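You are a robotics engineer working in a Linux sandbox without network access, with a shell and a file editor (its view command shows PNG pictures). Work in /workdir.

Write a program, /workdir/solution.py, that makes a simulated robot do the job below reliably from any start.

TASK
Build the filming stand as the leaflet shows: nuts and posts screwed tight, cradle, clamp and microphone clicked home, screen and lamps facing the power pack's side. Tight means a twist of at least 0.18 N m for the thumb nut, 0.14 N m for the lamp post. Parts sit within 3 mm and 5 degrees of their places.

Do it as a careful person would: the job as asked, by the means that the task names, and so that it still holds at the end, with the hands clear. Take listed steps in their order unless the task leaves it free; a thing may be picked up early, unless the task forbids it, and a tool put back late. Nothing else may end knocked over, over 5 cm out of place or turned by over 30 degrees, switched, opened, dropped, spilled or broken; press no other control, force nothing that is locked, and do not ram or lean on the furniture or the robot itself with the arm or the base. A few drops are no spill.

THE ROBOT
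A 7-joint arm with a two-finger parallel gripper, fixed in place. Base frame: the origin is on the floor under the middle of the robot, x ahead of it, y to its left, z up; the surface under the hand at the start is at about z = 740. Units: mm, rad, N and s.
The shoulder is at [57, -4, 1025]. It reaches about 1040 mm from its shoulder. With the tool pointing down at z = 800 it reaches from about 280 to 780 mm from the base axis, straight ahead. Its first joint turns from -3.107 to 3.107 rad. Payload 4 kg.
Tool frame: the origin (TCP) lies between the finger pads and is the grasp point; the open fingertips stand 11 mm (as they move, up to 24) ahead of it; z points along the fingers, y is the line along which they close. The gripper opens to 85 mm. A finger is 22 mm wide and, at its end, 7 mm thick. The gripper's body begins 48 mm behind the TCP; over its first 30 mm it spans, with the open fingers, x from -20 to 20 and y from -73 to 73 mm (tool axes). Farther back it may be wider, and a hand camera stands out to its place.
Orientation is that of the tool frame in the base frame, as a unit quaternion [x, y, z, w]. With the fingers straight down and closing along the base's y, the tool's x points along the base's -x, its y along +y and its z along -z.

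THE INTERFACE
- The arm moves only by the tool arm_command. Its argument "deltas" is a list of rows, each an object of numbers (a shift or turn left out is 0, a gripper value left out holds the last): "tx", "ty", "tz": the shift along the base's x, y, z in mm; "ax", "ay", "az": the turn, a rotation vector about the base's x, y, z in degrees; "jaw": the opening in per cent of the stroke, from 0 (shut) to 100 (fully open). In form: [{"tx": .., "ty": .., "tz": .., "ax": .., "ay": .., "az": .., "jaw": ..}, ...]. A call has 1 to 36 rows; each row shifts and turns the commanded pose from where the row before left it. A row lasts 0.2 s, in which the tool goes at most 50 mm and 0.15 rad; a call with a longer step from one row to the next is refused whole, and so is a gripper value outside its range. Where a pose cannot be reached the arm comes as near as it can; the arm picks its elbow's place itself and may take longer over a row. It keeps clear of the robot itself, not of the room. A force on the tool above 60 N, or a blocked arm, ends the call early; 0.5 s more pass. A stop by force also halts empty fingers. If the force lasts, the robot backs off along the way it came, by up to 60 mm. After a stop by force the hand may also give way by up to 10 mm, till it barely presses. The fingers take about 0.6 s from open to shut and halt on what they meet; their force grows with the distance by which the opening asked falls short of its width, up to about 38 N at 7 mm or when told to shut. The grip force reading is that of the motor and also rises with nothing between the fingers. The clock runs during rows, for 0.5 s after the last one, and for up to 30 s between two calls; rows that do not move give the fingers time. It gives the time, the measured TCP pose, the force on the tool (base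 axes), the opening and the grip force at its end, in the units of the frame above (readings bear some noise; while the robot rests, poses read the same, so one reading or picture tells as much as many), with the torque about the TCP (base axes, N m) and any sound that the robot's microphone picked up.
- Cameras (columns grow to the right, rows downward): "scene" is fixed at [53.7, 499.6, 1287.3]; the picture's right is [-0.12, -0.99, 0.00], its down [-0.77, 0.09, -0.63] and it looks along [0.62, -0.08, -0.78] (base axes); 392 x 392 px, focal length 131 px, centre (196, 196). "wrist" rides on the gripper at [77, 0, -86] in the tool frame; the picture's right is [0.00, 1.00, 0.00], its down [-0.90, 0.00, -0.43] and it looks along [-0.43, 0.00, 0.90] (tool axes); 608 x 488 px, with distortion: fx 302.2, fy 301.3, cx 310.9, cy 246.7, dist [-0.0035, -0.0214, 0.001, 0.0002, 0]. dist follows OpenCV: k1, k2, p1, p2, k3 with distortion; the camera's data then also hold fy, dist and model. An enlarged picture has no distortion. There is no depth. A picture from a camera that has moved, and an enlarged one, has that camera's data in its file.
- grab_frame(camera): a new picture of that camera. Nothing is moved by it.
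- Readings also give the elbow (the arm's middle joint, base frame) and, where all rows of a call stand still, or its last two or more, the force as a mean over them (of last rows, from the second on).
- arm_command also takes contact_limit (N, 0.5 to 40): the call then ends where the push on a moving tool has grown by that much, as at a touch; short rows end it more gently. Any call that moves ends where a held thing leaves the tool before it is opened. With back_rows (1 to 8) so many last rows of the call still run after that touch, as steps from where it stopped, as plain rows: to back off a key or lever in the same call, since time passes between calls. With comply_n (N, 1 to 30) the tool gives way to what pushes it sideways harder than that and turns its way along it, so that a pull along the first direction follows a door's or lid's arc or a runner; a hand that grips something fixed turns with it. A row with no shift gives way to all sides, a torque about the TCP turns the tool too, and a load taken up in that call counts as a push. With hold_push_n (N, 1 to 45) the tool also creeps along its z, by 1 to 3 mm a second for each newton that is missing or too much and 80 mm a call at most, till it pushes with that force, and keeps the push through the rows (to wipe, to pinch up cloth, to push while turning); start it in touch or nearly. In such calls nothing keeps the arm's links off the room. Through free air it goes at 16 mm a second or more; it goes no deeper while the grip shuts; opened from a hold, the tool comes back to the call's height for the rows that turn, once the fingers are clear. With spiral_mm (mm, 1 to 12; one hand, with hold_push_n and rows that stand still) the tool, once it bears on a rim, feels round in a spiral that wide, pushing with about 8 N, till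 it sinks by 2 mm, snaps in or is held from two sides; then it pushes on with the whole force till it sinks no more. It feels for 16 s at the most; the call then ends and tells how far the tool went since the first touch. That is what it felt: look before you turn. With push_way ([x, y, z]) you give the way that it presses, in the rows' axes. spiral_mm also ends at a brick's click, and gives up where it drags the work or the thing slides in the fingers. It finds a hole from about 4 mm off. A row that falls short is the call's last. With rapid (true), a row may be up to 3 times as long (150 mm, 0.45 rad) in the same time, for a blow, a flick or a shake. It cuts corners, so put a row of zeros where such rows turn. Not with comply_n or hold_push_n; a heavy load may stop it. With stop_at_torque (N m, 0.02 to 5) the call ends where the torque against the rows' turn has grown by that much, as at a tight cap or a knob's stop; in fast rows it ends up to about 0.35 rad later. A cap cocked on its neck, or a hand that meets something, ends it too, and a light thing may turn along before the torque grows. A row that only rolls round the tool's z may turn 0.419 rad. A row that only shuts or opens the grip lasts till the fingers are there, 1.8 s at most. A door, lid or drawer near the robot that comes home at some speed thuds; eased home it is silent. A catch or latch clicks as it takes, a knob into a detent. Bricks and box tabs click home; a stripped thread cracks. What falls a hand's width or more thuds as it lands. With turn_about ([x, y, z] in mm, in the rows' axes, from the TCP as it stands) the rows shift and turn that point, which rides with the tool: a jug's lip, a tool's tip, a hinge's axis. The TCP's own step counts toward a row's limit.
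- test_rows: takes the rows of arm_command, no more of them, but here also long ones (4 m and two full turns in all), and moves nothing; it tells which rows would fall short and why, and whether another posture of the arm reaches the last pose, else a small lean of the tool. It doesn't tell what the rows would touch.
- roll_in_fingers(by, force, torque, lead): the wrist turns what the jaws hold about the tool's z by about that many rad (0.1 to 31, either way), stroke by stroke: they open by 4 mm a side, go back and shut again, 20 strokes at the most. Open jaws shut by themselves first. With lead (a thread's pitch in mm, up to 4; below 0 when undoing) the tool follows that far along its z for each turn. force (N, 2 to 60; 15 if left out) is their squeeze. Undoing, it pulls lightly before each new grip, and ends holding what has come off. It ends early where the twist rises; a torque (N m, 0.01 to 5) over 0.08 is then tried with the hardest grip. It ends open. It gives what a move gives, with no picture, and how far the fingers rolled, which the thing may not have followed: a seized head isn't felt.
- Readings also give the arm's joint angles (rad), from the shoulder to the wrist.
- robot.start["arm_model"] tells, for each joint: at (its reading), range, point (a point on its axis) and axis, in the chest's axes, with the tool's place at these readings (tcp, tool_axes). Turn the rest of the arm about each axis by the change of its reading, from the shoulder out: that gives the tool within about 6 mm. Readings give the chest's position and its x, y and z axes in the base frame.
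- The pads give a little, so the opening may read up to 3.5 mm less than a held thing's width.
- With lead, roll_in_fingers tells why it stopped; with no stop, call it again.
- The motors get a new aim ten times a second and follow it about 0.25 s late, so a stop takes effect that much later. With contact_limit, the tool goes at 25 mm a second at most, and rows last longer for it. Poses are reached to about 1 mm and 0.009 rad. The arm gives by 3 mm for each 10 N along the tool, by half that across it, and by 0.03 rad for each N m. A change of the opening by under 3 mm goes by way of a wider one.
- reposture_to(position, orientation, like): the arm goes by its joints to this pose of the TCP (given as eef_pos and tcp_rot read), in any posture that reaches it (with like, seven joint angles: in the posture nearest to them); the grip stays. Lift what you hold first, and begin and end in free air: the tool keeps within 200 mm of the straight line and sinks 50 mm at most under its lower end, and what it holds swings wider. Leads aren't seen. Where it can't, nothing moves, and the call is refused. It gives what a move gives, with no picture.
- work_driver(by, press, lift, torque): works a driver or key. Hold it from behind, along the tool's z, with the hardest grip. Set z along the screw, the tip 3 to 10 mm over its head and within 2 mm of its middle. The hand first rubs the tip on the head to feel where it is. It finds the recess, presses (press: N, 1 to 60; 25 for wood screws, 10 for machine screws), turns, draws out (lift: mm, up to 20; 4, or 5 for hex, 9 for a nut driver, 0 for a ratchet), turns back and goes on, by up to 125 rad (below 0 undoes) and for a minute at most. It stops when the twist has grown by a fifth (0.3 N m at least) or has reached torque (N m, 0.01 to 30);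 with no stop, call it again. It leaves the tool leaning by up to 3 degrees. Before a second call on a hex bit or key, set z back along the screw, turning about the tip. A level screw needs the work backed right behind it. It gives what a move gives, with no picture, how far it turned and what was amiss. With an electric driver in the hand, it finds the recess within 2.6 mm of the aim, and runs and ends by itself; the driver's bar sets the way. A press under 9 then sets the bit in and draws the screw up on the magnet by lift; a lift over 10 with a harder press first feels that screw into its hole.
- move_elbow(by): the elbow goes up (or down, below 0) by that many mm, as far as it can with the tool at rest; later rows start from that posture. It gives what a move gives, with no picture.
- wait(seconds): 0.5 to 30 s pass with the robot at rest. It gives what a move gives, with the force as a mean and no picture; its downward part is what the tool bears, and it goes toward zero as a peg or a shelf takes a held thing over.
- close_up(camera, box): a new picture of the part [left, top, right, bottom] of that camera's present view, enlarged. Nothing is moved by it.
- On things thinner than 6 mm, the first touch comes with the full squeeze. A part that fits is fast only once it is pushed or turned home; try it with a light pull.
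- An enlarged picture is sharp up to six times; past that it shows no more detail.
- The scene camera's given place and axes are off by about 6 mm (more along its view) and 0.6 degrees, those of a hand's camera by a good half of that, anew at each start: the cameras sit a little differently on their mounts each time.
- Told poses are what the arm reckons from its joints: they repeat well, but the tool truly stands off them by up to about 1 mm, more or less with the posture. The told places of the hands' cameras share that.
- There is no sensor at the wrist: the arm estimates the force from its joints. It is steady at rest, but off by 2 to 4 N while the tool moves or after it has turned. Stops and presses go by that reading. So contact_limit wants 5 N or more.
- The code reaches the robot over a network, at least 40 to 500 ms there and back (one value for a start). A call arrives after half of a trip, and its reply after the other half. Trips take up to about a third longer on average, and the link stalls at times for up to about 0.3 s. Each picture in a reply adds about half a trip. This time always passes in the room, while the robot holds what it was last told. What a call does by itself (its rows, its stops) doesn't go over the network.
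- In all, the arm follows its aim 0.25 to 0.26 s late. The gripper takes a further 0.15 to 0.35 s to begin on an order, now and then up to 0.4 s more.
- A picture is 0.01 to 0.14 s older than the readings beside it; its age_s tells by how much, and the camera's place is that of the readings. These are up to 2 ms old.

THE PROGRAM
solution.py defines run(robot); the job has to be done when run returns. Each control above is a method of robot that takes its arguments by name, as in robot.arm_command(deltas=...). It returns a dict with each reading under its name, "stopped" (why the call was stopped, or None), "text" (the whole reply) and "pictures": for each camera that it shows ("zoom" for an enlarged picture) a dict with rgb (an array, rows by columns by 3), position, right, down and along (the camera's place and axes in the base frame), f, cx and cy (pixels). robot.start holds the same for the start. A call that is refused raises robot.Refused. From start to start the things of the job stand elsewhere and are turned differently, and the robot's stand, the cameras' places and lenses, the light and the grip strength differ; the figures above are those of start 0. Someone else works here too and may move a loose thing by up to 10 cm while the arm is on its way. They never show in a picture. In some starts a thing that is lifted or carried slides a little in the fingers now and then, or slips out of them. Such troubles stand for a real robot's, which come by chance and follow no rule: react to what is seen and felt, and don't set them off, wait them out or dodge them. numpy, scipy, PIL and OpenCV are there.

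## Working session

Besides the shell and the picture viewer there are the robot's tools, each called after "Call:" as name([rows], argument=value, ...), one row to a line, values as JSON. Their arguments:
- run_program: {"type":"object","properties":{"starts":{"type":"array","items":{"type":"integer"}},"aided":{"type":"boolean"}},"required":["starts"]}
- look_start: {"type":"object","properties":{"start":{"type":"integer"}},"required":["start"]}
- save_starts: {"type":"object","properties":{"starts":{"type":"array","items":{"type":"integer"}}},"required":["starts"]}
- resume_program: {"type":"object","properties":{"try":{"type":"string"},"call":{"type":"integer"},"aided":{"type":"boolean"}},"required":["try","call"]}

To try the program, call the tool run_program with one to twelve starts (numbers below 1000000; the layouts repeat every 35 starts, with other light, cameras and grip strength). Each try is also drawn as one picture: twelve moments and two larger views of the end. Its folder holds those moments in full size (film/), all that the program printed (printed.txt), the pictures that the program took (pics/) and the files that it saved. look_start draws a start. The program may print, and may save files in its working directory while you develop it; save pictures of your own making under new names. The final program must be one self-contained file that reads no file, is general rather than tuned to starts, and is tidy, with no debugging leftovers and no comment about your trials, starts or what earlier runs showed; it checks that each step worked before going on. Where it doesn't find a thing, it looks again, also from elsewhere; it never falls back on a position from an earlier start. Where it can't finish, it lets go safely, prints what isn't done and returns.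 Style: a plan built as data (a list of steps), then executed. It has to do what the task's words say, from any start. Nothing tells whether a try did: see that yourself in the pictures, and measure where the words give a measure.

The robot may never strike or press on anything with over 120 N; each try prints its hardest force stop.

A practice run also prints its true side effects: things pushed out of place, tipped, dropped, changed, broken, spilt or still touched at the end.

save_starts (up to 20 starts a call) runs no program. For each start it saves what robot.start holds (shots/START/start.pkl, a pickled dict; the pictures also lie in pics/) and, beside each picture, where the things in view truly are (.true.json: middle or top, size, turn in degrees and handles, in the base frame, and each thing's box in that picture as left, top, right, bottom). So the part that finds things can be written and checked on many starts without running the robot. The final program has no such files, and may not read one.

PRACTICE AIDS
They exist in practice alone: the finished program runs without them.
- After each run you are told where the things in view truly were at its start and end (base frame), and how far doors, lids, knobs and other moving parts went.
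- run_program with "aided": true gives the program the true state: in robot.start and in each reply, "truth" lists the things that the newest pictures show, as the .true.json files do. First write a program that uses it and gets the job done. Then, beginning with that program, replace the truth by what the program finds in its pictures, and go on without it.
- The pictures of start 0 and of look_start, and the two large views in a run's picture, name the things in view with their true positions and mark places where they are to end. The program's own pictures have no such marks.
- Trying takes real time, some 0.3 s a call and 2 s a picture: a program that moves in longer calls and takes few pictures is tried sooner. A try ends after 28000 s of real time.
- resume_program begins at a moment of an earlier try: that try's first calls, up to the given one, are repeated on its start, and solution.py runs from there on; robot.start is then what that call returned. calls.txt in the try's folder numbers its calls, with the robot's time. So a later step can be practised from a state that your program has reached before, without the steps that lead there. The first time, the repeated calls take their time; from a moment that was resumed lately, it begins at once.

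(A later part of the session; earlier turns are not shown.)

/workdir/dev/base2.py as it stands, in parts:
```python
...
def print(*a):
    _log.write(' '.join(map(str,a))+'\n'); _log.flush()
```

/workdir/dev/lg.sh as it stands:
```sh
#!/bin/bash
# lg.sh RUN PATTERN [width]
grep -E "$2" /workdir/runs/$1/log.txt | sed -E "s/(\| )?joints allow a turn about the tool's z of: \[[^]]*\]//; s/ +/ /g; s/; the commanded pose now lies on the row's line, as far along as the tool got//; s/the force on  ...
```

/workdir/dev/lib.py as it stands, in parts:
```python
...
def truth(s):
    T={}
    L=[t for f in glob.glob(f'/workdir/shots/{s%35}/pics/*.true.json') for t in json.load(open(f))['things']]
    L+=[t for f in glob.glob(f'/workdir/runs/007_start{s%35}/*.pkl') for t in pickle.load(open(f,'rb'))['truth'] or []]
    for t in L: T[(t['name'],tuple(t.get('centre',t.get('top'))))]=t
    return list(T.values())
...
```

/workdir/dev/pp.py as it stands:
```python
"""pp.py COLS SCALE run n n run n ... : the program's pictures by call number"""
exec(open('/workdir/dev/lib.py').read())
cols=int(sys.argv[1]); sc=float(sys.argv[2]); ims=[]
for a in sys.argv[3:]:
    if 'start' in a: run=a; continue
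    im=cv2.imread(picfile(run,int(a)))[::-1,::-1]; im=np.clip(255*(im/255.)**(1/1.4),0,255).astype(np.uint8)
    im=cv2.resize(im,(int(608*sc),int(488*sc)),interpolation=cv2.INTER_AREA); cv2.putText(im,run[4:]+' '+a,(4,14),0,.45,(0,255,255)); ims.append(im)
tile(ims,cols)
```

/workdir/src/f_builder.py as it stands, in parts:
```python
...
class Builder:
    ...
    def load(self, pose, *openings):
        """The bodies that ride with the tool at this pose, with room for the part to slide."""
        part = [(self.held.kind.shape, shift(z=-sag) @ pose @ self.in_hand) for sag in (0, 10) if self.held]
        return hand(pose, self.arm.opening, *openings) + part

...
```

Call:
run_program(starts=[151,152,154,155,156,157,158,160,161,162,163,164], aided=true)

```text
start 151: the program ran to its end; ended at 1324 s after 537 calls; force stops 0; side effects: none; picture: runs/020_start151/film.png
truly, at the start (base frame, mm): cross bar middle [639.0, 41.0, 759.0], turned -91.0 degrees; spacer tube middle [392.0, 216.0, 757.0], turned -118.0 degrees; video lamp middle [586.0, -276.0, 764.0], turned 58.0 degrees; warm filter middle [734.0, -230.0, 775.0], turned -115.0 degrees; spacer tube middle [347.0, 54.0, 757.0], turned 21.0 degrees; video lamp middle [425.0, -145.0, 764.0], turned 148.0 degrees; warm filter middle [699.0, -306.0, 775.0], turned -115.0 degrees; filming phone middle [651.0, 296.0, 774.0], turned -90.0 degrees; foam windscreen middle [711.0, 400.0, 755.0], turned -164.0 degrees; power pack middle [424.0, -261.0, 752.0], turned 86.0 degrees; shutter remote middle [340.0, -209.0, 747.0], turned 168.0 degrees; thumb nut middle [469.0, 500.0, 747.0], turned -107.0 degrees; lamp post middle [546.0, -389.0, 768.0], turned -64.0 degrees; thumb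 nut middle [528.0, 450.0, 747.0], turned 114.0 degrees; lamp post middle [395.0, -86.0, 768.0], turned 28.0 degrees; phone cradle middle [572.0, 276.0, 771.0], turned -88.0 degrees
truly, at the end (base frame, mm): cross bar middle [549.0, 39.0, 797.0], turned -90.0 degrees; spacer tube middle [550.0, 134.0, 771.0], turned -129.0 degrees; video lamp middle [546.0, 187.0, 866.0], turned -90.0 degrees; warm filter middle [534.0, -109.0, 875.0], turned 90.0 degrees; video lamp middle [545.0, -109.0, 866.0], turned -90.0 degrees; warm filter middle [534.0, 187.0, 875.0], turned 90.0 degrees; filming phone middle [549.0, 39.0, 830.0], turned -90.0 degrees; foam windscreen middle [549.0, 39.0, 912.0], turned -179.0 degrees; power pack middle [485.0, 70.0, 766.0], turned -90.0 degrees; shutter remote middle [486.0, -15.0, 761.0], turned -148.0 degrees; thumb nut middle [550.0, 134.0, 804.0], turned -166.0 degrees; lamp post middle [549.0, -109.0, 825.0], turned -57.0 degrees; thumb nut middle [549.0, -54.0, 804.0], turned 57.0 degrees; lamp post middle [549.0, 187.0, 825.0], turned 119.0 degrees; phone cradle middle [549.0, 39.0, 816.0], turned -90.0 degrees; top clamp middle [549.0, 39.0, 863.0], turned -90.0 degrees

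start 152: the program ran to its end; ended at 995 s after 308 calls; force stops 0; side effects: live nut on the floor; picture: runs/020_start152/film.png
truly, at the start (base frame, mm): cross bar middle [554.0, 449.0, 759.0], turned -39.0 degrees; spacer tube middle [214.0, 326.0, 757.0], turned -68.0 degrees; video lamp middle [454.0, 103.0, 764.0], turned -123.0 degrees; warm filter middle [731.0, 264.0, 775.0], turned -48.0 degrees; spacer tube middle [365.0, 235.0, 757.0], turned -118.0 degrees; video lamp middle [517.0, 188.0, 764.0], turned 160.0 degrees; warm filter middle [788.0, 202.0, 775.0], turned -48.0 degrees; filming phone middle [342.0, 654.0, 774.0], turned -48.0 degrees; foam windscreen middle [277.0, 357.0, 755.0], turned 142.0 degrees; power pack middle [691.0, 82.0, 752.0], turned 8.0 degrees; shutter remote middle [585.0, 115.0, 747.0], turned -86.0 degrees; thumb nut middle [135.0, 521.0, 747.0], turned -96.0 degrees; lamp post middle [283.0, 434.0, 768.0], turned -80.0 degrees; thumb nut middle [186.0, 573.0, 747.0], turned -90.0 degrees; lamp post middle [544.0, 60.0, 768.0], turned -123.0 degrees; phone cradle middle [312.0, 581.0, 771.0], turned -45.0 degrees
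truly, at the end (base frame, mm): cross bar middle [467.0, 382.0, 797.0], turned 135.0 degrees; video lamp middle [454.0, 103.0, 764.0], turned -123.0 degrees; warm filter middle [731.0, 264.0, 775.0], turned -48.0 degrees; video lamp middle [517.0, 188.0, 764.0], turned 160.0 degrees; warm filter middle [788.0, 202.0, 775.0], turned -48.0 degrees; filming phone middle [342.0, 654.0, 774.0], turned -48.0 degrees; foam windscreen middle [277.0, 357.0, 755.0], turned 142.0 degrees; power pack middle [400.0, 359.0, 766.0], turned 135.0 degrees; shutter remote middle [460.0, 298.0, 761.0], turned -58.0 degrees; lamp post middle [283.0, 434.0, 768.0], turned -80.0 degrees; thumb nut middle [400.0, 449.0, 804.0], turned -122.0 degrees; lamp post middle [544.0, 60.0, 768.0], turned -123.0 degrees; phone cradle middle [312.0, 581.0, 771.0], turned -45.0 degrees; top clamp middle [337.0, 272.0, 751.0], turned 30.0 degrees; microphone middle [236.0, 495.0, 769.0], turned -37.0 degrees; phone block middle [342.0, 654.0, 750.0], turned -48.0 degrees
Not done: right thumb nut, left lamp post, right lamp post, cradle, left lamp, right lamp, left filter, right filter, phone, clamp, microphone, windscreen (no thumb nut is to be seen)

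start 154: the program ran to its end; ended at 1344 s after 529 calls; force stops 0; side effects: none; picture: runs/020_start154/film.png
truly, at the start (base frame, mm): cross bar middle [451.0, 544.0, 759.0], turned -43.0 degrees; spacer tube middle [118.0, 594.0, 757.0], turned 117.0 degrees; video lamp middle [488.0, 324.0, 764.0], turned 55.0 degrees; warm filter middle [610.0, 388.0, 775.0], turned -53.0 degrees; spacer tube middle [36.0, 580.0, 757.0], turned 122.0 degrees; video lamp middle [779.0, 283.0, 764.0], turned 147.0 degrees; warm filter middle [661.0, 321.0, 775.0], turned -53.0 degrees; filming phone middle [281.0, 741.0, 774.0], turned -45.0 degrees; foam windscreen middle [92.0, 512.0, 755.0], turned 108.0 degrees; power pack middle [759.0, 425.0, 752.0], turned 12.0 degrees; shutter remote middle [541.0, 281.0, 747.0], turned -52.0 degrees; lamp post middle [413.0, 331.0, 768.0], turned -36.0 degrees; thumb nut middle [169.0, 427.0, 747.0], turned 145.0 degrees; lamp post middle [529.0, 158.0, 768.0], turned -113.0 degrees; phone cradle middle [220.0, 675.0, 771.0], turned -47.0 degrees; top clamp middle [28.0, 646.0, 751.0], turned -166.0 degrees
truly, at the end (base frame, mm): cross bar middle [361.0, 489.0, 797.0], turned -45.0 degrees; spacer tube middle [295.0, 555.0, 771.0], turned 85.0 degrees; video lamp middle [462.0, 381.0, 866.0], turned -46.0 degrees; warm filter middle [245.0, 583.0, 875.0], turned 136.0 degrees; spacer tube middle [427.0, 422.0, 771.0], turned 79.0 degrees; video lamp middle [253.0, 591.0, 866.0], turned -45.0 degrees; warm filter middle [454.0, 373.0, 875.0], turned 134.0 degrees; filming phone middle [360.0, 489.0, 830.0], turned -45.0 degrees; foam windscreen middle [361.0, 489.0, 912.0], turned 92.0 degrees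; power pack middle [294.0, 464.0, 766.0], turned 135.0 degrees; shutter remote middle [354.0, 404.0, 761.0], turned 22.0 degrees; thumb nut middle [427.0, 422.0, 804.0], turned 14.0 degrees; lamp post middle [465.0, 384.0, 825.0], turned -14.0 degrees; thumb nut middle [294.0, 555.0, 804.0], turned 132.0 degrees; lamp post middle [256.0, 594.0, 825.0], turned -25.0 degrees; phone cradle middle [361.0, 489.0, 816.0], turned -45.0 degrees

start 155: the program ran to its end; ended at 1539 s after 613 calls; force stops 0; side effects: none; picture: runs/020_start155/film.png
truly, at the start (base frame, mm): cross bar middle [534.0, 484.0, 759.0], turned -49.0 degrees; spacer tube middle [188.0, 617.0, 757.0], turned -26.0 degrees; video lamp middle [383.0, 237.0, 764.0], turned 56.0 degrees; warm filter middle [704.0, 243.0, 775.0], turned -42.0 degrees; spacer tube middle [83.0, 682.0, 757.0], turned 3.0 degrees; video lamp middle [800.0, 340.0, 764.0], turned 32.0 degrees; filming phone middle [299.0, 715.0, 774.0], turned -53.0 degrees; foam windscreen middle [150.0, 511.0, 755.0], turned -160.0 degrees; power pack middle [522.0, 89.0, 752.0], turned -50.0 degrees; shutter remote middle [622.0, 101.0, 747.0], turned -65.0 degrees; thumb nut middle [64.0, 526.0, 747.0], turned 125.0 degrees; lamp post middle [497.0, 191.0, 768.0], turned -12.0 degrees; thumb nut middle [254.0, 461.0, 747.0], turned 5.0 degrees; lamp post middle [562.0, 169.0, 768.0], turned -125.0 degrees; phone cradle middle [290.0, 606.0, 771.0], turned -46.0 degrees; top clamp middle [281.0, 300.0, 751.0], turned 67.0 degrees
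truly, at the end (base frame, mm): cross bar middle [431.0, 418.0, 797.0], turned -45.0 degrees; video lamp middle [533.0, 311.0, 866.0], turned -46.0 degrees; warm filter middle [524.0, 303.0, 875.0], turned -45.0 degrees; video lamp middle [325.0, 520.0, 866.0], turned -44.0 degrees; warm filter middle [318.0, 512.0, 875.0], turned 136.0 degrees; filming phone middle [432.0, 419.0, 830.0], turned -45.0 degrees; foam windscreen middle [431.0, 419.0, 912.0], turned -174.0 degrees; power pack middle [365.0, 394.0, 766.0], turned 135.0 degrees; shutter remote middle [426.0, 334.0, 761.0], turned -23.0 degrees; thumb nut middle [498.0, 351.0, 804.0], turned 76.0 degrees; lamp post middle [536.0, 313.0, 825.0], turned -15.0 degrees; thumb nut middle [365.0, 484.0, 804.0], turned -78.0 degrees; lamp post middle [327.0, 523.0, 825.0], turned -70.0 degrees; phone cradle middle [431.0, 418.0, 816.0], turned -45.0 degrees; top clamp middle [432.0, 419.0, 863.0], turned 135.0 degrees; microphone middle [432.0, 419.0, 890.0], turned -31.0 degrees

start 156: the program ran to its end; ended at 1283 s after 505 calls; force stops 0; side effects: none; picture: runs/020_start156/film.png
truly, at the start (base frame, mm): cross bar middle [501.0, 516.0, 759.0], turned -48.0 degrees; spacer tube middle [73.0, 483.0, 757.0], turned 24.0 degrees; video lamp middle [310.0, 269.0, 764.0], turned 20.0 degrees; warm filter middle [662.0, 351.0, 775.0], turned -52.0 degrees; spacer tube middle [193.0, 565.0, 757.0], turned -141.0 degrees; video lamp middle [490.0, 211.0, 764.0], turned -43.0 degrees; filming phone middle [296.0, 770.0, 774.0], turned -67.0 degrees; foam windscreen middle [88.0, 580.0, 755.0], turned 16.0 degrees; power pack middle [544.0, 277.0, 752.0], turned 74.0 degrees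; shutter remote middle [284.0, 354.0, 747.0], turned -161.0 degrees; thumb nut middle [-24.0, 610.0, 747.0], turned -102.0 degrees; lamp post middle [637.0, 151.0, 768.0], turned 27.0 degrees; thumb nut middle [180.0, 469.0, 747.0], turned -140.0 degrees; lamp post middle [537.0, 165.0, 768.0], turned 137.0 degrees; phone cradle middle [227.0, 684.0, 771.0], turned -52.0 degrees; top clamp middle [39.0, 646.0, 751.0], turned -161.0 degrees
truly, at the end (base frame, mm): cross bar middle [397.0, 453.0, 797.0], turned -45.0 degrees; video lamp middle [289.0, 555.0, 866.0], turned -45.0 degrees; warm filter middle [490.0, 337.0, 875.0], turned 135.0 degrees; video lamp middle [498.0, 346.0, 866.0], turned -45.0 degrees; warm filter middle [281.0, 547.0, 875.0], turned 135.0 degrees; filming phone middle [397.0, 453.0, 830.0], turned -45.0 degrees; foam windscreen middle [396.0, 452.0, 912.0], turned -27.0 degrees; power pack middle [330.0, 429.0, 766.0], turned 135.0 degrees; shutter remote middle [389.0, 368.0, 761.0], turned -162.0 degrees; thumb nut middle [330.0, 519.0, 804.0], turned -121.0 degrees; lamp post middle [292.0, 558.0, 825.0], turned 111.0 degrees; thumb nut middle [462.0, 386.0, 804.0], turned 165.0 degrees; lamp post middle [501.0, 348.0, 825.0], turned -138.0 degrees; phone cradle middle [397.0, 453.0, 816.0], turned -45.0 degrees; top clamp middle [397.0, 453.0, 863.0], turned -45.0 degrees; microphone middle [397.0, 453.0, 890.0], turned -80.0 degrees

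start 157: the program ran to its end; ended at 1418 s after 542 calls; force stops 0; side effects: none; picture: runs/020_start157/film.png
truly, at the start (base frame, mm): cross bar middle [521.0, 401.0, 759.0], turned -46.0 degrees; spacer tube middle [242.0, 440.0, 757.0], turned 0.0 degrees; video lamp middle [544.0, 49.0, 764.0], turned 115.0 degrees; warm filter middle [719.0, 204.0, 775.0], turned -58.0 degrees; spacer tube middle [371.0, 682.0, 757.0], turned 105.0 degrees; video lamp middle [781.0, 297.0, 764.0], turned 101.0 degrees; warm filter middle [763.0, 133.0, 775.0], turned -58.0 degrees; filming phone middle [298.0, 642.0, 774.0], turned -44.0 degrees; foam windscreen middle [74.0, 457.0, 755.0], turned 61.0 degrees; power pack middle [486.0, 150.0, 752.0], turned 175.0 degrees; shutter remote middle [472.0, 32.0, 747.0], turned 85.0 degrees; thumb nut middle [293.0, 269.0, 747.0], turned -33.0 degrees; lamp post middle [405.0, 130.0, 768.0], turned 78.0 degrees; lamp post middle [617.0, 11.0, 768.0], turned -107.0 degrees; phone cradle middle [286.0, 527.0, 771.0], turned -50.0 degrees; top clamp middle [192.0, 654.0, 751.0], turned -63.0 degrees
truly, at the end (base frame, mm): cross bar middle [431.0, 347.0, 797.0], turned 135.0 degrees; spacer tube middle [364.0, 414.0, 771.0], turned -8.0 degrees; video lamp middle [324.0, 449.0, 866.0], turned -46.0 degrees; warm filter middle [525.0, 232.0, 875.0], turned -45.0 degrees; spacer tube middle [497.0, 280.0, 771.0], turned -46.0 degrees; video lamp middle [533.0, 240.0, 866.0], turned -45.0 degrees; warm filter middle [315.0, 441.0, 875.0], turned 134.0 degrees; filming phone middle [431.0, 347.0, 830.0], turned -45.0 degrees; foam windscreen middle [431.0, 346.0, 912.0], turned 34.0 degrees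; power pack middle [364.0, 323.0, 766.0], turned -45.0 degrees; shutter remote middle [424.0, 263.0, 761.0], turned 124.0 degrees; thumb nut middle [498.0, 280.0, 804.0], turned -60.0 degrees; lamp post middle [536.0, 242.0, 825.0], turned 75.0 degrees; thumb nut middle [364.0, 413.0, 804.0], turned -30.0 degrees; lamp post middle [326.0, 452.0, 825.0], turned -47.0 degrees; phone cradle middle [431.0, 347.0, 816.0], turned -45.0 degrees

start 158: the program ran to its end; ended at 1875 s after 652 calls; force stops 0; side effects: none; picture: runs/020_start158/film.png
truly, at the start (base frame, mm): cross bar middle [628.0, -112.0, 759.0], turned -91.0 degrees; spacer tube middle [501.0, 343.0, 757.0], turned 120.0 degrees; video lamp middle [280.0, -107.0, 764.0], turned -3.0 degrees; warm filter middle [617.0, -358.0, 775.0], turned -90.0 degrees; spacer tube middle [290.0, 53.0, 757.0], turned -154.0 degrees; video lamp middle [537.0, -411.0, 764.0], turned 145.0 degrees; warm filter middle [617.0, -442.0, 775.0], turned -90.0 degrees; filming phone middle [744.0, 104.0, 774.0], turned -64.0 degrees; foam windscreen middle [427.0, 198.0, 755.0], turned -18.0 degrees; power pack middle [375.0, -298.0, 752.0], turned -30.0 degrees; shutter remote middle [440.0, -467.0, 747.0], turned -112.0 degrees; thumb nut middle [345.0, -10.0, 747.0], turned -106.0 degrees; lamp post middle [556.0, -270.0, 768.0], turned 51.0 degrees; thumb nut middle [326.0, 160.0, 747.0], turned -56.0 degrees; lamp post middle [351.0, -76.0, 768.0], turned 21.0 degrees; phone cradle middle [566.0, 143.0, 778.0], turned 101.0 degrees
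truly, at the end (base frame, mm): cross bar middle [501.0, -111.0, 797.0], turned -90.0 degrees; spacer tube middle [500.0, -204.0, 771.0], turned 61.0 degrees; video lamp middle [498.0, -259.0, 866.0], turned -91.0 degrees; warm filter middle [484.0, 36.0, 875.0], turned 90.0 degrees; spacer tube middle [499.0, -16.0, 771.0], turned -155.0 degrees; video lamp middle [496.0, 37.0, 866.0], turned -89.0 degrees; warm filter middle [486.0, -259.0, 875.0], turned -90.0 degrees; filming phone middle [501.0, -111.0, 830.0], turned -90.0 degrees; foam windscreen middle [501.0, -111.0, 912.0], turned -45.0 degrees; power pack middle [436.0, -80.0, 766.0], turned -89.0 degrees; shutter remote middle [436.0, -165.0, 761.0], turned -80.0 degrees; thumb nut middle [499.0, -16.0, 804.0], turned -43.0 degrees; lamp post middle [501.0, -259.0, 825.0], turned 59.0 degrees; thumb nut middle [500.0, -204.0, 804.0], turned -111.0 degrees; lamp post middle [500.0, 37.0, 825.0], turned 63.0 degrees; phone cradle middle [501.0, -111.0, 816.0], turned 90.0 degrees

start 160: the program ran to its end; ended at 1251 s after 529 calls; force stops 0; side effects: none; picture: runs/020_start160/film.png
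truly, at the start (base frame, mm): cross bar middle [657.0, -18.0, 759.0], turned -89.0 degrees; spacer tube middle [583.0, 432.0, 757.0], turned -88.0 degrees; video lamp middle [357.0, -95.0, 764.0], turned -123.0 degrees; warm filter middle [664.0, -270.0, 775.0], turned -91.0 degrees; spacer tube middle [445.0, 192.0, 757.0], turned 166.0 degrees; video lamp middle [535.0, -202.0, 764.0], turned 111.0 degrees; warm filter middle [664.0, -354.0, 775.0], turned -91.0 degrees; filming phone middle [759.0, 243.0, 774.0], turned -65.0 degrees; foam windscreen middle [386.0, 145.0, 755.0], turned -55.0 degrees; power pack middle [450.0, -265.0, 752.0], turned 2.0 degrees; shutter remote middle [533.0, -355.0, 747.0], turned -25.0 degrees; thumb nut middle [543.0, 375.0, 747.0], turned 22.0 degrees; lamp post middle [600.0, -183.0, 768.0], turned 75.0 degrees; thumb nut middle [470.0, 412.0, 747.0], turned -10.0 degrees; lamp post middle [429.0, -207.0, 768.0], turned -82.0 degrees; phone cradle middle [563.0, 228.0, 771.0], turned -90.0 degrees
truly, at the end (base frame, mm): cross bar middle [549.0, -10.0, 797.0], turned 90.0 degrees; spacer tube middle [550.0, -104.0, 771.0], turned -134.0 degrees; video lamp middle [545.0, 138.0, 866.0], turned -90.0 degrees; warm filter middle [535.0, -158.0, 875.0], turned -90.0 degrees; spacer tube middle [550.0, 84.0, 771.0], turned 151.0 degrees; video lamp middle [546.0, -158.0, 866.0], turned -90.0 degrees; warm filter middle [533.0, 138.0, 875.0], turned 90.0 degrees; filming phone middle [549.0, -10.0, 830.0], turned -90.0 degrees; foam windscreen middle [549.0, -10.0, 912.0], turned -68.0 degrees; power pack middle [485.0, 20.0, 766.0], turned 90.0 degrees; shutter remote middle [485.0, -65.0, 761.0], turned 7.0 degrees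; thumb nut middle [550.0, -104.0, 804.0], turned -64.0 degrees; lamp post middle [550.0, -158.0, 825.0], turned 94.0 degrees; thumb nut middle [549.0, 84.0, 804.0], turned -53.0 degrees; lamp post middle [549.0, 138.0, 825.0], turned -27.0 degrees; phone cradle middle [549.0, -10.0, 816.0], turned -90.0 degrees

start 161: the program ran to its end; ended at 681 s after 250 calls; force stops 0; side effects: none; picture: runs/020_start161/film.png
truly, at the start (base frame, mm): cross bar middle [600.0, 267.0, 759.0], turned -88.0 degrees; spacer tube middle [321.0, 205.0, 757.0], turned -1.0 degrees; video lamp middle [383.0, 44.0, 764.0], turned -125.0 degrees; spacer tube middle [395.0, 539.0, 757.0], turned -29.0 degrees; video lamp middle [470.0, 45.0, 764.0], turned 2.0 degrees; filming phone middle [627.0, 542.0, 774.0], turned -82.0 degrees; foam windscreen middle [307.0, 361.0, 755.0], turned -163.0 degrees; power pack middle [304.0, 25.0, 752.0], turned -98.0 degrees; shutter remote middle [455.0, -149.0, 747.0], turned -156.0 degrees; thumb nut middle [344.0, 494.0, 747.0], turned 67.0 degrees; lamp post middle [737.0, 60.0, 768.0], turned 0.0 degrees; thumb nut middle [368.0, 589.0, 747.0], turned 10.0 degrees; lamp post middle [404.0, 135.0, 768.0], turned -61.0 degrees; phone cradle middle [537.0, 548.0, 771.0], turned -98.0 degrees; top clamp middle [659.0, 314.0, 751.0], turned 83.0 degrees; microphone middle [430.0, 469.0, 769.0], turned -57.0 degrees
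truly, at the end (base frame, mm): cross bar middle [600.0, 267.0, 759.0], turned -88.0 degrees; video lamp middle [383.0, 44.0, 764.0], turned -125.0 degrees; spacer tube middle [395.0, 539.0, 757.0], turned -29.0 degrees; video lamp middle [470.0, 45.0, 764.0], turned 2.0 degrees; filming phone middle [627.0, 542.0, 774.0], turned -82.0 degrees; power pack middle [304.0, 25.0, 752.0], turned -98.0 degrees; shutter remote middle [455.0, -149.0, 747.0], turned -156.0 degrees; thumb nut middle [273.0, 564.0, 747.0], turned 43.0 degrees; lamp post middle [737.0, 60.0, 768.0], turned 0.0 degrees; thumb nut middle [368.0, 589.0, 747.0], turned 10.0 degrees; lamp post middle [404.0, 135.0, 768.0], turned -61.0 degrees; phone cradle middle [537.0, 548.0, 771.0], turned -98.0 degrees; top clamp middle [659.0, 314.0, 751.0], turned 83.0 degrees; microphone middle [430.0, 469.0, 769.0], turned -57.0 degrees; microphone block middle [430.0, 469.0, 747.0], turned -57.0 degrees; cradle block middle [537.0, 548.0, 746.0], turned -98.0 degrees
Not done: remote, power pack, left spacer, right spacer, cross bar, left thumb nut, right thumb nut, left lamp post, right lamp post, cradle, left lamp, right lamp, left filter, right filter, phone, clamp, microphone, windscreen (the robot refused: row 1 steps farther than a row can; nothing moved)

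start 162: the program ran to its end; ended at 1425 s after 547 calls; force stops 0; side effects: none; picture: runs/020_start162/film.png
truly, at the start (base frame, mm): cross bar middle [523.0, 484.0, 759.0], turned -45.0 degrees; spacer tube middle [277.0, 306.0, 757.0], turned -124.0 degrees; video lamp middle [364.0, 262.0, 764.0], turned -175.0 degrees; warm filter middle [669.0, 183.0, 775.0], turned -66.0 degrees; spacer tube middle [84.0, 465.0, 757.0], turned -89.0 degrees; video lamp middle [459.0, 116.0, 764.0], turned 159.0 degrees; warm filter middle [703.0, 107.0, 775.0], turned -66.0 degrees; filming phone middle [320.0, 685.0, 774.0], turned -41.0 degrees; foam windscreen middle [13.0, 563.0, 755.0], turned 171.0 degrees; power pack middle [479.0, 209.0, 752.0], turned 114.0 degrees; shutter remote middle [612.0, 318.0, 747.0], turned 165.0 degrees; thumb nut middle [412.0, 703.0, 747.0], turned -141.0 degrees; lamp post middle [391.0, 176.0, 768.0], turned -9.0 degrees; thumb nut middle [226.0, 417.0, 747.0], turned -111.0 degrees; lamp post middle [185.0, 367.0, 768.0], turned -46.0 degrees; phone cradle middle [268.0, 623.0, 771.0], turned -48.0 degrees
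truly, at the end (base frame, mm): cross bar middle [432.0, 419.0, 797.0], turned -45.0 degrees; spacer tube middle [498.0, 352.0, 771.0], turned -141.0 degrees; video lamp middle [534.0, 311.0, 866.0], turned -45.0 degrees; warm filter middle [526.0, 304.0, 875.0], turned -45.0 degrees; spacer tube middle [365.0, 484.0, 771.0], turned -103.0 degrees; video lamp middle [324.0, 521.0, 866.0], turned -44.0 degrees; warm filter middle [316.0, 512.0, 875.0], turned 136.0 degrees; filming phone middle [432.0, 418.0, 830.0], turned -45.0 degrees; foam windscreen middle [431.0, 418.0, 912.0], turned 130.0 degrees; power pack middle [365.0, 393.0, 766.0], turned 135.0 degrees; shutter remote middle [426.0, 334.0, 761.0], turned 179.0 degrees; thumb nut middle [498.0, 351.0, 804.0], turned -126.0 degrees; lamp post middle [327.0, 523.0, 825.0], turned 16.0 degrees; thumb nut middle [365.0, 484.0, 804.0], turned -121.0 degrees; lamp post middle [536.0, 314.0, 825.0], turned -105.0 degrees; phone cradle middle [432.0, 419.0, 816.0], turned -45.0 degrees

start 163: the program ran to its end; ended at 1389 s after 532 calls; force stops 0; side effects: none; picture: runs/020_start163/film.png
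truly, at the start (base frame, mm): cross bar middle [597.0, 101.0, 759.0], turned -90.0 degrees; spacer tube middle [286.0, 394.0, 757.0], turned 35.0 degrees; video lamp middle [611.0, -278.0, 764.0], turned 155.0 degrees; warm filter middle [491.0, -138.0, 775.0], turned -93.0 degrees; spacer tube middle [294.0, 485.0, 757.0], turned 84.0 degrees; video lamp middle [729.0, -317.0, 764.0], turned -101.0 degrees; warm filter middle [487.0, -222.0, 775.0], turned -93.0 degrees; filming phone middle [715.0, 328.0, 774.0], turned -84.0 degrees; foam windscreen middle [408.0, 432.0, 755.0], turned 167.0 degrees; power pack middle [342.0, -17.0, 752.0], turned 21.0 degrees; shutter remote middle [368.0, -162.0, 747.0], turned 159.0 degrees; thumb nut middle [452.0, 263.0, 747.0], turned 12.0 degrees; lamp post middle [339.0, -213.0, 768.0], turned 171.0 degrees; thumb nut middle [323.0, 265.0, 747.0], turned -120.0 degrees; lamp post middle [528.0, -293.0, 768.0], turned -87.0 degrees; phone cradle middle [517.0, 351.0, 771.0], turned -88.0 degrees
truly, at the end (base frame, mm): cross bar middle [499.0, 89.0, 797.0], turned -90.0 degrees; spacer tube middle [500.0, 184.0, 771.0], turned 7.0 degrees; video lamp middle [495.0, 237.0, 866.0], turned -89.0 degrees; warm filter middle [484.0, -58.0, 875.0], turned -90.0 degrees; spacer tube middle [500.0, -5.0, 771.0], turned 38.0 degrees; video lamp middle [496.0, -59.0, 866.0], turned -90.0 degrees; warm filter middle [484.0, 236.0, 875.0], turned 90.0 degrees; filming phone middle [500.0, 90.0, 830.0], turned -90.0 degrees; foam windscreen middle [500.0, 90.0, 912.0], turned 137.0 degrees; power pack middle [436.0, 120.0, 766.0], turned 89.0 degrees; shutter remote middle [435.0, 35.0, 761.0], turned 145.0 degrees; thumb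 nut middle [500.0, 184.0, 804.0], turned 36.0 degrees; lamp post middle [499.0, -59.0, 825.0], turned -122.0 degrees; thumb nut middle [500.0, -4.0, 804.0], turned -176.0 degrees; lamp post middle [499.0, 237.0, 825.0], turned 1.0 degrees; phone cradle middle [499.0, 89.0, 816.0], turned -90.0 degrees

start 164: the program ran to its end; ended at 1285 s after 534 calls; force stops 0; side effects: none; picture: runs/020_start164/film.png
truly, at the start (base frame, mm): cross bar middle [543.0, 447.0, 759.0], turned -42.0 degrees; spacer tube middle [412.0, 138.0, 757.0], turned -59.0 degrees; video lamp middle [393.0, 232.0, 764.0], turned -177.0 degrees; warm filter middle [734.0, 257.0, 775.0], turned -13.0 degrees; spacer tube middle [343.0, 279.0, 757.0], turned -22.0 degrees; video lamp middle [516.0, 81.0, 764.0], turned -161.0 degrees; warm filter middle [816.0, 239.0, 775.0], turned -13.0 degrees; filming phone middle [362.0, 647.0, 774.0], turned -48.0 degrees; foam windscreen middle [169.0, 422.0, 755.0], turned 51.0 degrees; power pack middle [563.0, 184.0, 752.0], turned -48.0 degrees; shutter remote middle [608.0, 279.0, 747.0], turned -158.0 degrees; thumb nut middle [120.0, 492.0, 747.0], turned 8.0 degrees; lamp post middle [252.0, 291.0, 768.0], turned 89.0 degrees; thumb nut middle [170.0, 587.0, 747.0], turned -119.0 degrees; lamp post middle [476.0, 171.0, 768.0], turned 99.0 degrees; phone cradle middle [313.0, 571.0, 778.0], turned 134.0 degrees
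truly, at the end (base frame, mm): cross bar middle [466.0, 383.0, 797.0], turned 135.0 degrees; spacer tube middle [400.0, 449.0, 771.0], turned 54.0 degrees; video lamp middle [360.0, 485.0, 866.0], turned -45.0 degrees; warm filter middle [559.0, 267.0, 875.0], turned -46.0 degrees; spacer tube middle [533.0, 315.0, 771.0], turned -69.0 degrees; video lamp middle [567.0, 275.0, 866.0], turned -46.0 degrees; warm filter middle [352.0, 477.0, 875.0], turned 135.0 degrees; filming phone middle [466.0, 382.0, 830.0], turned -45.0 degrees; foam windscreen middle [466.0, 382.0, 912.0], turned 35.0 degrees; power pack middle [400.0, 358.0, 766.0], turned 135.0 degrees; shutter remote middle [460.0, 298.0, 761.0], turned -144.0 degrees; thumb nut middle [400.0, 449.0, 804.0], turned -82.0 degrees; lamp post middle [362.0, 488.0, 825.0], turned 103.0 degrees; thumb nut middle [533.0, 315.0, 804.0], turned 161.0 degrees; lamp post middle [570.0, 277.0, 825.0], turned 103.0 degrees; phone cradle middle [466.0, 383.0, 816.0], turned 135.0 degrees
```

```bash
cd /workdir; for s in 151 152 154 155 156 157 158 160 161 162 163 164; do echo "== $s: $(dev/lg.sh 020_start$s 'TROUBLE|GONE|SLID|UNDONE|SHOVE|spiral|NOTE' 70 | sed -E 's/ \[[^]]*\]? ?[0-9. ]*v?[0-9a-z]*$//' | head -14| tr '\n' ';')"; done; dev/lg.sh 020_start152 "." 200 | awk '/STEP right thumb/{p=1} p' | grep -v picture | head -32
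```

```text
== 151: [70 154] hold SLID;[109 220] hold SLID;[110 238] spiral [-0.37 -0.37 -1.23 -1.34 -0.39 -0.67] F[-1.1, 1.5, 9.;[123 263] hold SLID;[171 415] TROUBLE the thumb nut has moved;[179 433] GONE;[331 887] spiral [-0.03 1.69 0.11 0. 0.16 -0.29] F[0.4, 1.4, -0.5] T[-;
== 152: [104 212] hold SLID;[110 226] spiral [ 0.52 -1.78 -1.68 -0. -0.04 -0.28] F[-1.3, 2.2, -0.9;[117 238] TROUBLE the thumb nut has moved;[125 253] GONE;[152 326] NOTE arm_command heard: thud;[152 326] NOTE arm_command stopped in row 9: the held thing left the t;[152 326] TROUBLE the thumb nut has slipped out;[307 976] TROUBLE no thumb nut is to be seen;
== 154: [47 116] TROUBLE the power pack has moved;[55 134] GONE;[201 502] hold SLID;
== 155: [110 248] spiral [-0.23 0.61 -0.98 -0.17 0.11 -0.37] F[-1.6, -10.8, 3.;[185 475] TROUBLE the thumb nut has moved;[193 491] GONE;
== 156: [127 281] spiral [ 0.21 1.08 7.94 0.61 0.33 -0.06] F[-4.6, -3.4, 10.8];[181 447] spiral [-0.3 -0.59 6.86 -0.08 -0.02 -0.16] F[-0.3, 0.8, 0.1];
== 157: [70 152] hold SLID;[76 180] spiral [ 0.34 0.41 -0.89 0.16 -0.18 -0.61] F[-1.6, -2.2, 7.5];[105 239] NOTE arm_command stopped in row 9: the held thing left the t;[105 239] TROUBLE the cross bar has slipped out;[157 430] hold SLID;[509 1321] hold SLID;
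== 158: [111 234] spiral [ 0.8 -1.01 0.45 0.24 0. 0.12] F[0.5, 1.1, -1.8] T[-0;[176 414] hold SLID;[291 776] NOTE arm_command stopped in row 17: the held thing left the ;[291 776] TROUBLE the cradle has slipped out;[426 1169] NOTE arm_command stopped in row 7: the held thing left the ;[427 1170] TROUBLE the filter has slipped out;[590 1739] hold SLID;
== 160: 
== 161: [55 176] TROUBLE the fingers missed the remote;[79 237] hold SLID;[80 237] TROUBLE the robot refused: row 1 steps farther than a row can;[109 305] hold SLID;[110 305] TROUBLE the robot refused: row 1 steps farther than a row ca;[137 371] TROUBLE the fingers missed the remote;[154 423] TROUBLE the arm stopped on its way (it fell short);[159 428] TROUBLE the arm stopped on its way (it fell short);[182 480] TROUBLE the fingers missed the remote;[198 534] TROUBLE the remote has moved;[242 662] hold SLID;[243 662] TROUBLE the robot refused: row 1 steps farther than a row ca;
== 162: [42 126] spiral [ 0.52 0.51 -0.03 -0.06 0.06 -0.39] F[-2.6, -3.1, 9.1];[112 258] spiral [-0.31 1.51 -0.05 0.07 0.07 -0.19] F[-0.9, 0.9, -2.6];[452 1159] GONE;
== 163: [48 129] TROUBLE the power pack has moved;[56 144] GONE;
== 164: [64 140] TROUBLE the spacer has moved;[72 154] GONE;[140 313] spiral [-1.41 0.83 0.11 -0.23 -0.14 -0.09] F[-0.6, -0.8, -0.;[153 334] hold SLID;[259 652] spiral [-0.07 0.37 2.09 1.41 -0.86 -0.06] F[-0.6, -0.3, 1.5];
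[234 622] STEP right thumb nut
[235 631] travel [ 138.4 420.1 1029.1 -160.6 180. ] rows 1 34 None 
[237 635] travel [ 138.4 420.1 1029.1 79.4 180. ] rows 1 17 None 
[239 640] travel [ 138.4 420.1 1029.1 -40.6 180. ] rows 1 17 None 
[240 640] measure windscreen 3 [-1.39 0.47 0. 0. 0. 0. ] 0.69 [0.7 1. ] v240a
[240 640] seek [138.44 420.05 759.1 ] [] ['thumb nut']
[240 640] glimpsed thumb nut 0.10 [ 152.9 348.2 764.1 -138.4 70.6]
[241 655] travel [ 148. 343.1 851.6 -144.4 180. ] rows 1 34 None 
[243 663] travel [148. 343.1 851.6 -44.4 180. ] rows 1 35 None 
[245 667] travel [148. 343.1 851.6 55.6 180. ] rows 1 14 None 
[246 667] pinned thumb nut 0.05 [157.8 319.3 751.5 156. 97.5] None v246a
[247 682] travel [ 286.9 453.5 1029.1 -176.6 180. ] rows 1 18 None 
[249 686] travel [ 286.9 453.5 1029.1 63.4 180. ] rows 1 17 None 
[251 691] travel [ 286.9 453.5 1029.1 -56.6 180. ] rows 1 17 None 
[252 691] seek [286.88 453.48 759.1 ] [] ['thumb nut']
[253 719] travel [ 114.8 537.9 1029.1 -155.8 180. ] rows 1 35 None 
[255 723] travel [ 114.8 537.9 1029.1 84.2 180. ] rows 1 17 None 
[257 728] travel [ 114.8 537.9 1029.1 -35.8 180. ] rows 1 17 None 
[258 728] seek [114.79 537.91 759.1 ] [] ['thumb nut']
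[259 747] travel [ 284.5 368.3 1029.1 178.6 180. ] rows 1 29 None 
[261 752] travel [ 284.5 368.3 1029.1 58.6 180. ] rows 1 17 None 
[263 756] travel [ 284.5 368.3 1029.1 -61.4 180. ] rows 1 17 None 
[264 756] seek [284.54 368.26 759.1 ] [] ['thumb nut']
[264 756] glimpsed thumb nut 0.12 [438.4 138. 794.9 109.6 88.8]
[265 776] travel [431.5 135.3 880.1 0. 180. ] rows 1 9 None 
[267 780] travel [431.5 135.3 880.1 120. 180. ] rows 1 17 None 
[269 788] travel [ 431.5 135.3 880.1 -140. 180. ] rows 1 35 None 
[270 788] measure lamp 3 [-0.65 0.41 0. 0. 0. -0.14] 0.69 [0.7 0.98] v270a
[270 788] pinned thumb nut 0.02 [425.3 131.4 805.1 135.7 42.9] None v270b
[272 802] travel [ 454.3 198.6 1029.1 146.7 180. ] rows 1 38 None 
[274 806] travel [ 454.3 198.6 1029.1 26.7 180. ] rows 1 17 None 
[276 810] travel [ 454.3 198.6 1029.1 -93.3 180. ] rows 1 17 None 
```

```bash
cd /workdir && dev/lg.sh 020_start161 "." 170 | grep -vE "picture|measure|travel.*None" | head -70
```

```text
[2 4] found foot 0.73 [467.2 289. 740. -90.3 0. ]
[10 17] mount [ 1.04 1.32 -2.12 -0.36 0.46 -0.03] foot [472.2 289.7 739.2 -90. 0. ] 0.72 [0.72, 0.72, 0.72, 0.4, 0.27]
[26 45] found leaflet 1378.53 [712.1 330.5 739.2 -96. 0. ]
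[26 45] found cross bar 0.75 [599.7 267.7 739.2 91.9 0. ]
[26 45] found power pack 0.71 [303.9 25.5 739.2 81.6 0. ]
[26 45] found lamp post 0.69 [736.6 60.6 739.2 22.1 0. ]
[26 45] found microphone block 0.69 [429.7 468.3 739.2 -0.3 0. ]
[26 45] found phone block 0.68 [626.6 541.5 739.2 -82. 0. ]
[26 45] found lamp post 0.68 [403.5 135.6 739.2 5. 0. ]
[26 45] found cradle block 0.68 [536.5 540.3 739.2 81.9 0. ]
[26 45] scan for cradle [(0.6, array([537.8, 547.6, 751.3, 81.9, 0. ])), (0.36, array([537.1, 544. , 758.3, 82. , 0. ])), (0.35, array([533.3, 544.6, 758.3, 82.2, 0. ])),
[26 45] found spacer 0.65 [395.7 538.3 739.2 4.9 0. ]
[26 45] found spacer 0.63 [320.7 205.2 739.2 -1.4 0. ]
[26 45] found thumb nut 0.62 [368.4 588.8 739.2 9.8 0. ]
[26 45] found filter block 0.62 [605. 1.8 739.2 78.8 0. ]
[26 45] found lamp 0.61 [ 385.3 42.1 739.2 -124. 0. ]
[26 45] found lamp 0.57 [470. 48.9 739.2 2.1 0. ]
[26 45] found clamp 0.56 [658.5 313.8 739.2 83.7 0. ]
[26 45] found thumb nut 0.56 [ 453.2 -147.6 739.2 8.7 0. ]
[26 45] found windscreen 0.52 [306.8 360.6 739.2 1.8 0. ]
[26 45] SAVED 26 real 578 cpu 98
[26 45] STEP remote
[33 93] seek [362.28 649.75 759.24] [] ['remote']
[33 93] glimpsed remote 0.20 [344.7 491.7 750.1 -61.2 165.6]
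[39 122] pinned remote 0.18 [344. 492.1 751.6 52.1 171.4] None v39b
[47 146] pinned remote 0.16 [344.7 492.1 751.7 118.7 170.9] None v47a
[47 146] grasp cost inf None
[47 146] grasp cost 52.56 ((0, 0, 11), 30, 50, array([ 59.26, 556.3 , -261.75, -151.2 , 24.92, -43.35]), array([ 0. , 0. , 18.5]), False)
[54 174] shut [-0.99 0.66 0.3 -0.25 0.07 0.22] F[-0.7, 0.9, -0.3] T[-0.05, -0.1, -0.11] w25.9 g21.9  
[55 176] TROUBLE the fingers missed the remote
[61 186] STEP remote
[69 201] pinned remote 0.18 [ 342.5 493.9 751.5 -176. 168.5] None v69a
[69 201] grasp cost inf None
[69 201] grasp cost 45.47 ((0, 0, 11), 30, 50, array([ 59.52, 577.22, -259.44, -220.04, 16.5 , 18.79]), array([ 0. , 0. , 18.5]), False)
[76 230] shut [0.15 1.95 0.31 0.36 0.05 0.01] F[0.1, 0.2, 1.1] T[-0.05, -0.14, -0.03] w28.1 g21.8  
[77 232] lifted True F[-1.1, 0.3, 0.4] T[0.08, -0.21, -0.01] w28.1 g21.4 
[79 237] hold SLID [-0.78 0.02 3.94 -0.01 -9.08 0.05] 0.31 0.57 v79a
[80 237] TROUBLE the robot refused: row 1 steps farther than a row can; nothing moved
[82 240] lifted True F[0.3, 0.6, -0.3] T[-0.1, 0.05, -0.07] w28.1 g21.5 
[88 251] hold [ 0.07 0.03 0.13 -0.01 -0.23 0.01] 0.57 0.58 v88a
[89 255] lowered True [ 0.66 0.6 -0.63 0.13 0.15 0.03] F[-0.4, -0.6, 0.8] T[0.13, -0.01, 0.11] w28.1 g21.8 | stopped in row 15: force
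[91 259] STEP remote
[99 271] pinned remote 0.18 [348.7 493.9 751. -10.1 168.2] None v99a
[99 271] grasp cost inf None
[99 271] grasp cost 52.39 ((0, 0, 11), 30, 50, array([ 59.75, 581.25, -259.26, -174.22, 0.07, 20.1 ]), array([ 0. , 0. , 18.5]), False)
[106 300] shut [-0.33 -0.36 1.36 -0.05 -0.01 0.18] F[0.4, 0.1, -0.3] T[0.0, 0.04, -0.04] w28.1 g21.4  
[107 301] lifted True F[0.5, -0.2, -1.3] T[0.09, 0.09, -0.1] w28.1 g22.1 
[109 305] hold SLID [-0.96 -0.06 3.92 0.01 -9.1 0. ] 0.26 0.57 v109a
[110 305] TROUBLE the robot refused: row 1 steps farther than a row can; nothing moved
[112 308] lifted True F[0.3, -0.5, 0.1] T[-0.02, 0.02, -0.03] w28.1 g21.9 
[118 320] hold [ 0.05 -0.04 0.04 0. 0.06 -0.01] 0.56 0.56 v118a
[119 324] lowered True [ 1.04 0.01 -0.65 -0.38 -0.12 0.42] F[0.6, 1.7, -0.2] T[-0.23, 0.22, 0.22] w28.1 g22.1 | stopped in row 15: force
[121 328] STEP remote
[129 342] pinned remote 0.19 [351.5 500.8 752.3 140.9 171.8] None v129b
[129 342] grasp cost inf None
[129 342] grasp cost 40.32 ((0, 0, 11), 30, 50, array([ 59.33, 567.04, -259.08, -158.16, 11.55, -33.07]), array([ 0. , 0. , 18.5]), False)
[136 370] shut [ 0.23 -0.53 0.61 0.04 0.04 -0.09] F[-0.4, 0.7, 0.6] T[-0.04, -0.1, -0.12] w25.9 g22.1  
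[137 371] TROUBLE the fingers missed the remote
[143 381] STEP remote
[151 398] pinned remote 0.19 [ 350.8 498.8 752. -141. 171.4] None v151b
[151 398] grasp cost inf None
[151 398] grasp cost 49.30 ((0, 0, 11), 30, 50, array([ 60.21, 565.39, -260.67, -21.44, -15.48, -42.26]), array([ 0. , 0. , 18.5]), False)
[154 423] travel [ 318.2 471.5 794. -141.8 135. ] rows 1 44 it fell short F[-7.2, 1.8, 10.0] T[-0.54, 0.23, -0.71] w50.4 g0.1  [ 319.3 472.5 826.7 -168.4 138. ]
[154 423] TROUBLE the arm stopped on its way (it fell short)
[159 428] travel [ 471.9 290. 1035.1 95.1 180. ] rows 1 16 it fell short F[-6.1, 1.7, 8.5] T[-0.41, 0.22, -0.65] w85.2 g0.2  [ 315.2 472.2 834.8 -168.9 137.9]
[159 428] TROUBLE the arm stopped on its way (it fell short)
[166 440] STEP remote
[174 452] pinned remote 0.17 [350.9 499.3 752. 38.7 169.2] None v174b
[174 452] grasp cost inf None
[174 452] grasp cost 49.29 ((0, 0, 11), 30, 50, array([ 60.53, 567.96, -260.78, -37.01, -27.48, -35.64]), array([ 0. , 0. , 18.5]), False)
```

```bash
cd /workdir && dev/lg.sh 020_start152 "^\[(14[5-9]|15[0-9]|16[0-9]) " 260 | grep -vE "picture|measure" | head -14; python3 - <<'E'
import pickle
f=open('/workdir/runs/020_start152/truth.pkl','rb')
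while True:
    try: n,t=pickle.load(f)
    except EOFError: break
    if 150<=n<=156: print(n,[(x['centre'],x.get('tilt')) for x in t if 'nut' in x['name']])
E
grep -h -B1 -A1 "the held thing left" runs/0{14,16,17,20}_*/log.txt | grep travel | sed -E 's/F\[.*\]  *(\[[^]]*\])$/\1/; s/ +/ /g; s/the held thing.*\| //' | cut -c1-200;  python3 dev/pp.py 3 0.8 020_start152 149 160 162 164 020_start161 14 16
```

```text
[145 306] pinned thumb nut 0.90 [ 138.2 420.1 739.1 -154.2 1.7] None v145a
[145 306] grasp cost 0.14 ((0, 0, 10), 27, 47, array([ 79.42, 427.31, -257.72, -188.68, 0. , 0. ]), array([ 0. , 0. , 18.5]), True)
[146 317] travel [138.4 420.1 809.3 70.7 180. ] rows 1 21 None 
[150 322] shut [ 0.47 0.1 -0.21 -0.01 0.41 0.2 ] F[0.9, -0.3, -0.5] T[0.08, 0.1, -0.04] w26.0 g29.9  
[151 323] lifted True F[-1.0, -1.0, -1.0] T[0.1, -0.14, -0.1] w26.0 g29.8 
[152 326] NOTE arm_command heard: thud
[152 326] NOTE arm_command stopped in row 9: the held thing left the tool; 
[152 326] travel [400.4 447.7 867.1 59.9 179.6] rows 3 8 stopped in row 9: the held thing left the tool;  F[0.7, -1.6, 1.0] T[0.22, -0.01, 0.07] w0.0 g22.3 | heard: thud | stopped in row 9: the held thing left the tool;  [286.7 453.2 859.3 63.9 179.7]
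[152 326] TROUBLE the thumb nut has slipped out
[155 332] travel [ 447.1 361.6 1034.9 103. 180. ] rows 1 7 None 
[157 336] travel [ 447.1 361.6 1034.9 -17. 180. ] rows 1 17 None 
[159 343] travel [ 286.8 453.5 1029.1 -176.6 180. ] rows 1 27 None 
[161 348] travel [ 286.8 453.5 1029.1 63.4 180. ] rows 1 17 None 
[163 352] travel [ 286.8 453.5 1029.1 -56.6 180. ] rows 1 17 None 
150 [([138.0, 420.0, 748.0], 0), ([186.0, 573.0, 747.0], 0)]
151 [([138.0, 420.0, 766.0], 0), ([186.0, 573.0, 747.0], 0)]
152 [([-213.0, -74.0, 60.0], 91), ([186.0, 573.0, 747.0], 0)]
153 [([-209.0, -198.0, 13.0], 56), ([186.0, 573.0, 747.0], 0)]
154 [([-218.0, -200.0, 7.0], 0), ([186.0, 573.0, 747.0], 0)]
155 [([-218.0, -200.0, 7.0], 0), ([186.0, 573.0, 747.0], 0)]
156 [([-218.0, -200.0, 7.0], 0), ([186.0, 573.0, 747.0], 0)]
[52 111] travel [436.1 393.4 847. 135.3 179.8] rows 4 13 stopped in row 12: stopped in row 12: the held thing left the tool; the commanded pose is now the measured one [519.1 331.4 871.3 102.9 179.8]
[352 895] travel [ 652.5 186.1 928. -180. 179.4] rows 5 25 stopped in row 2: stopped in row 2: the held thing left the tool; the commanded pose is now the measured one [ 575.1 -278.5 818.6 -1.9 180. ]
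[122 240] travel [ 340.8 467.4 1034.8 119. 180. ] rows 2 7 None 
[370 992] travel [467. 383.2 926.8 45.5 179.8] rows 5 13 stopped in row 9: stopped in row 9: the held thing left the tool; the commanded pose is now the measured one [516.1 277.8 914. -23.2 179.9]
[204 517] travel [ 410.4 467.9 1035. 113.2 180. ] rows 2 7 None 
[152 326] travel [400.4 447.7 867.1 59.9 179.6] rows 3 8 stopped in row 9: stopped in row 9: the held thing left the tool; the commanded pose is now the measured one [286.7 453.2 859.3 63.9 179.7]
[105 239] travel [430.4 347.1 859.4 134.8 179.8] rows 4 26 stopped in row 9: stopped in row 9: the held thing left the tool; the commanded pose is now the measured one [506.1 394.7 884. -19.8 179.9]
[291 776] travel [ 499.5 -110.9 856.3 -89.7 179.8] rows 4 28 stopped in row 17: stopped in row 17: the held thing left the tool; the commanded pose is now the measured one [552.8 17.1 910.5 14.9 179.7
```

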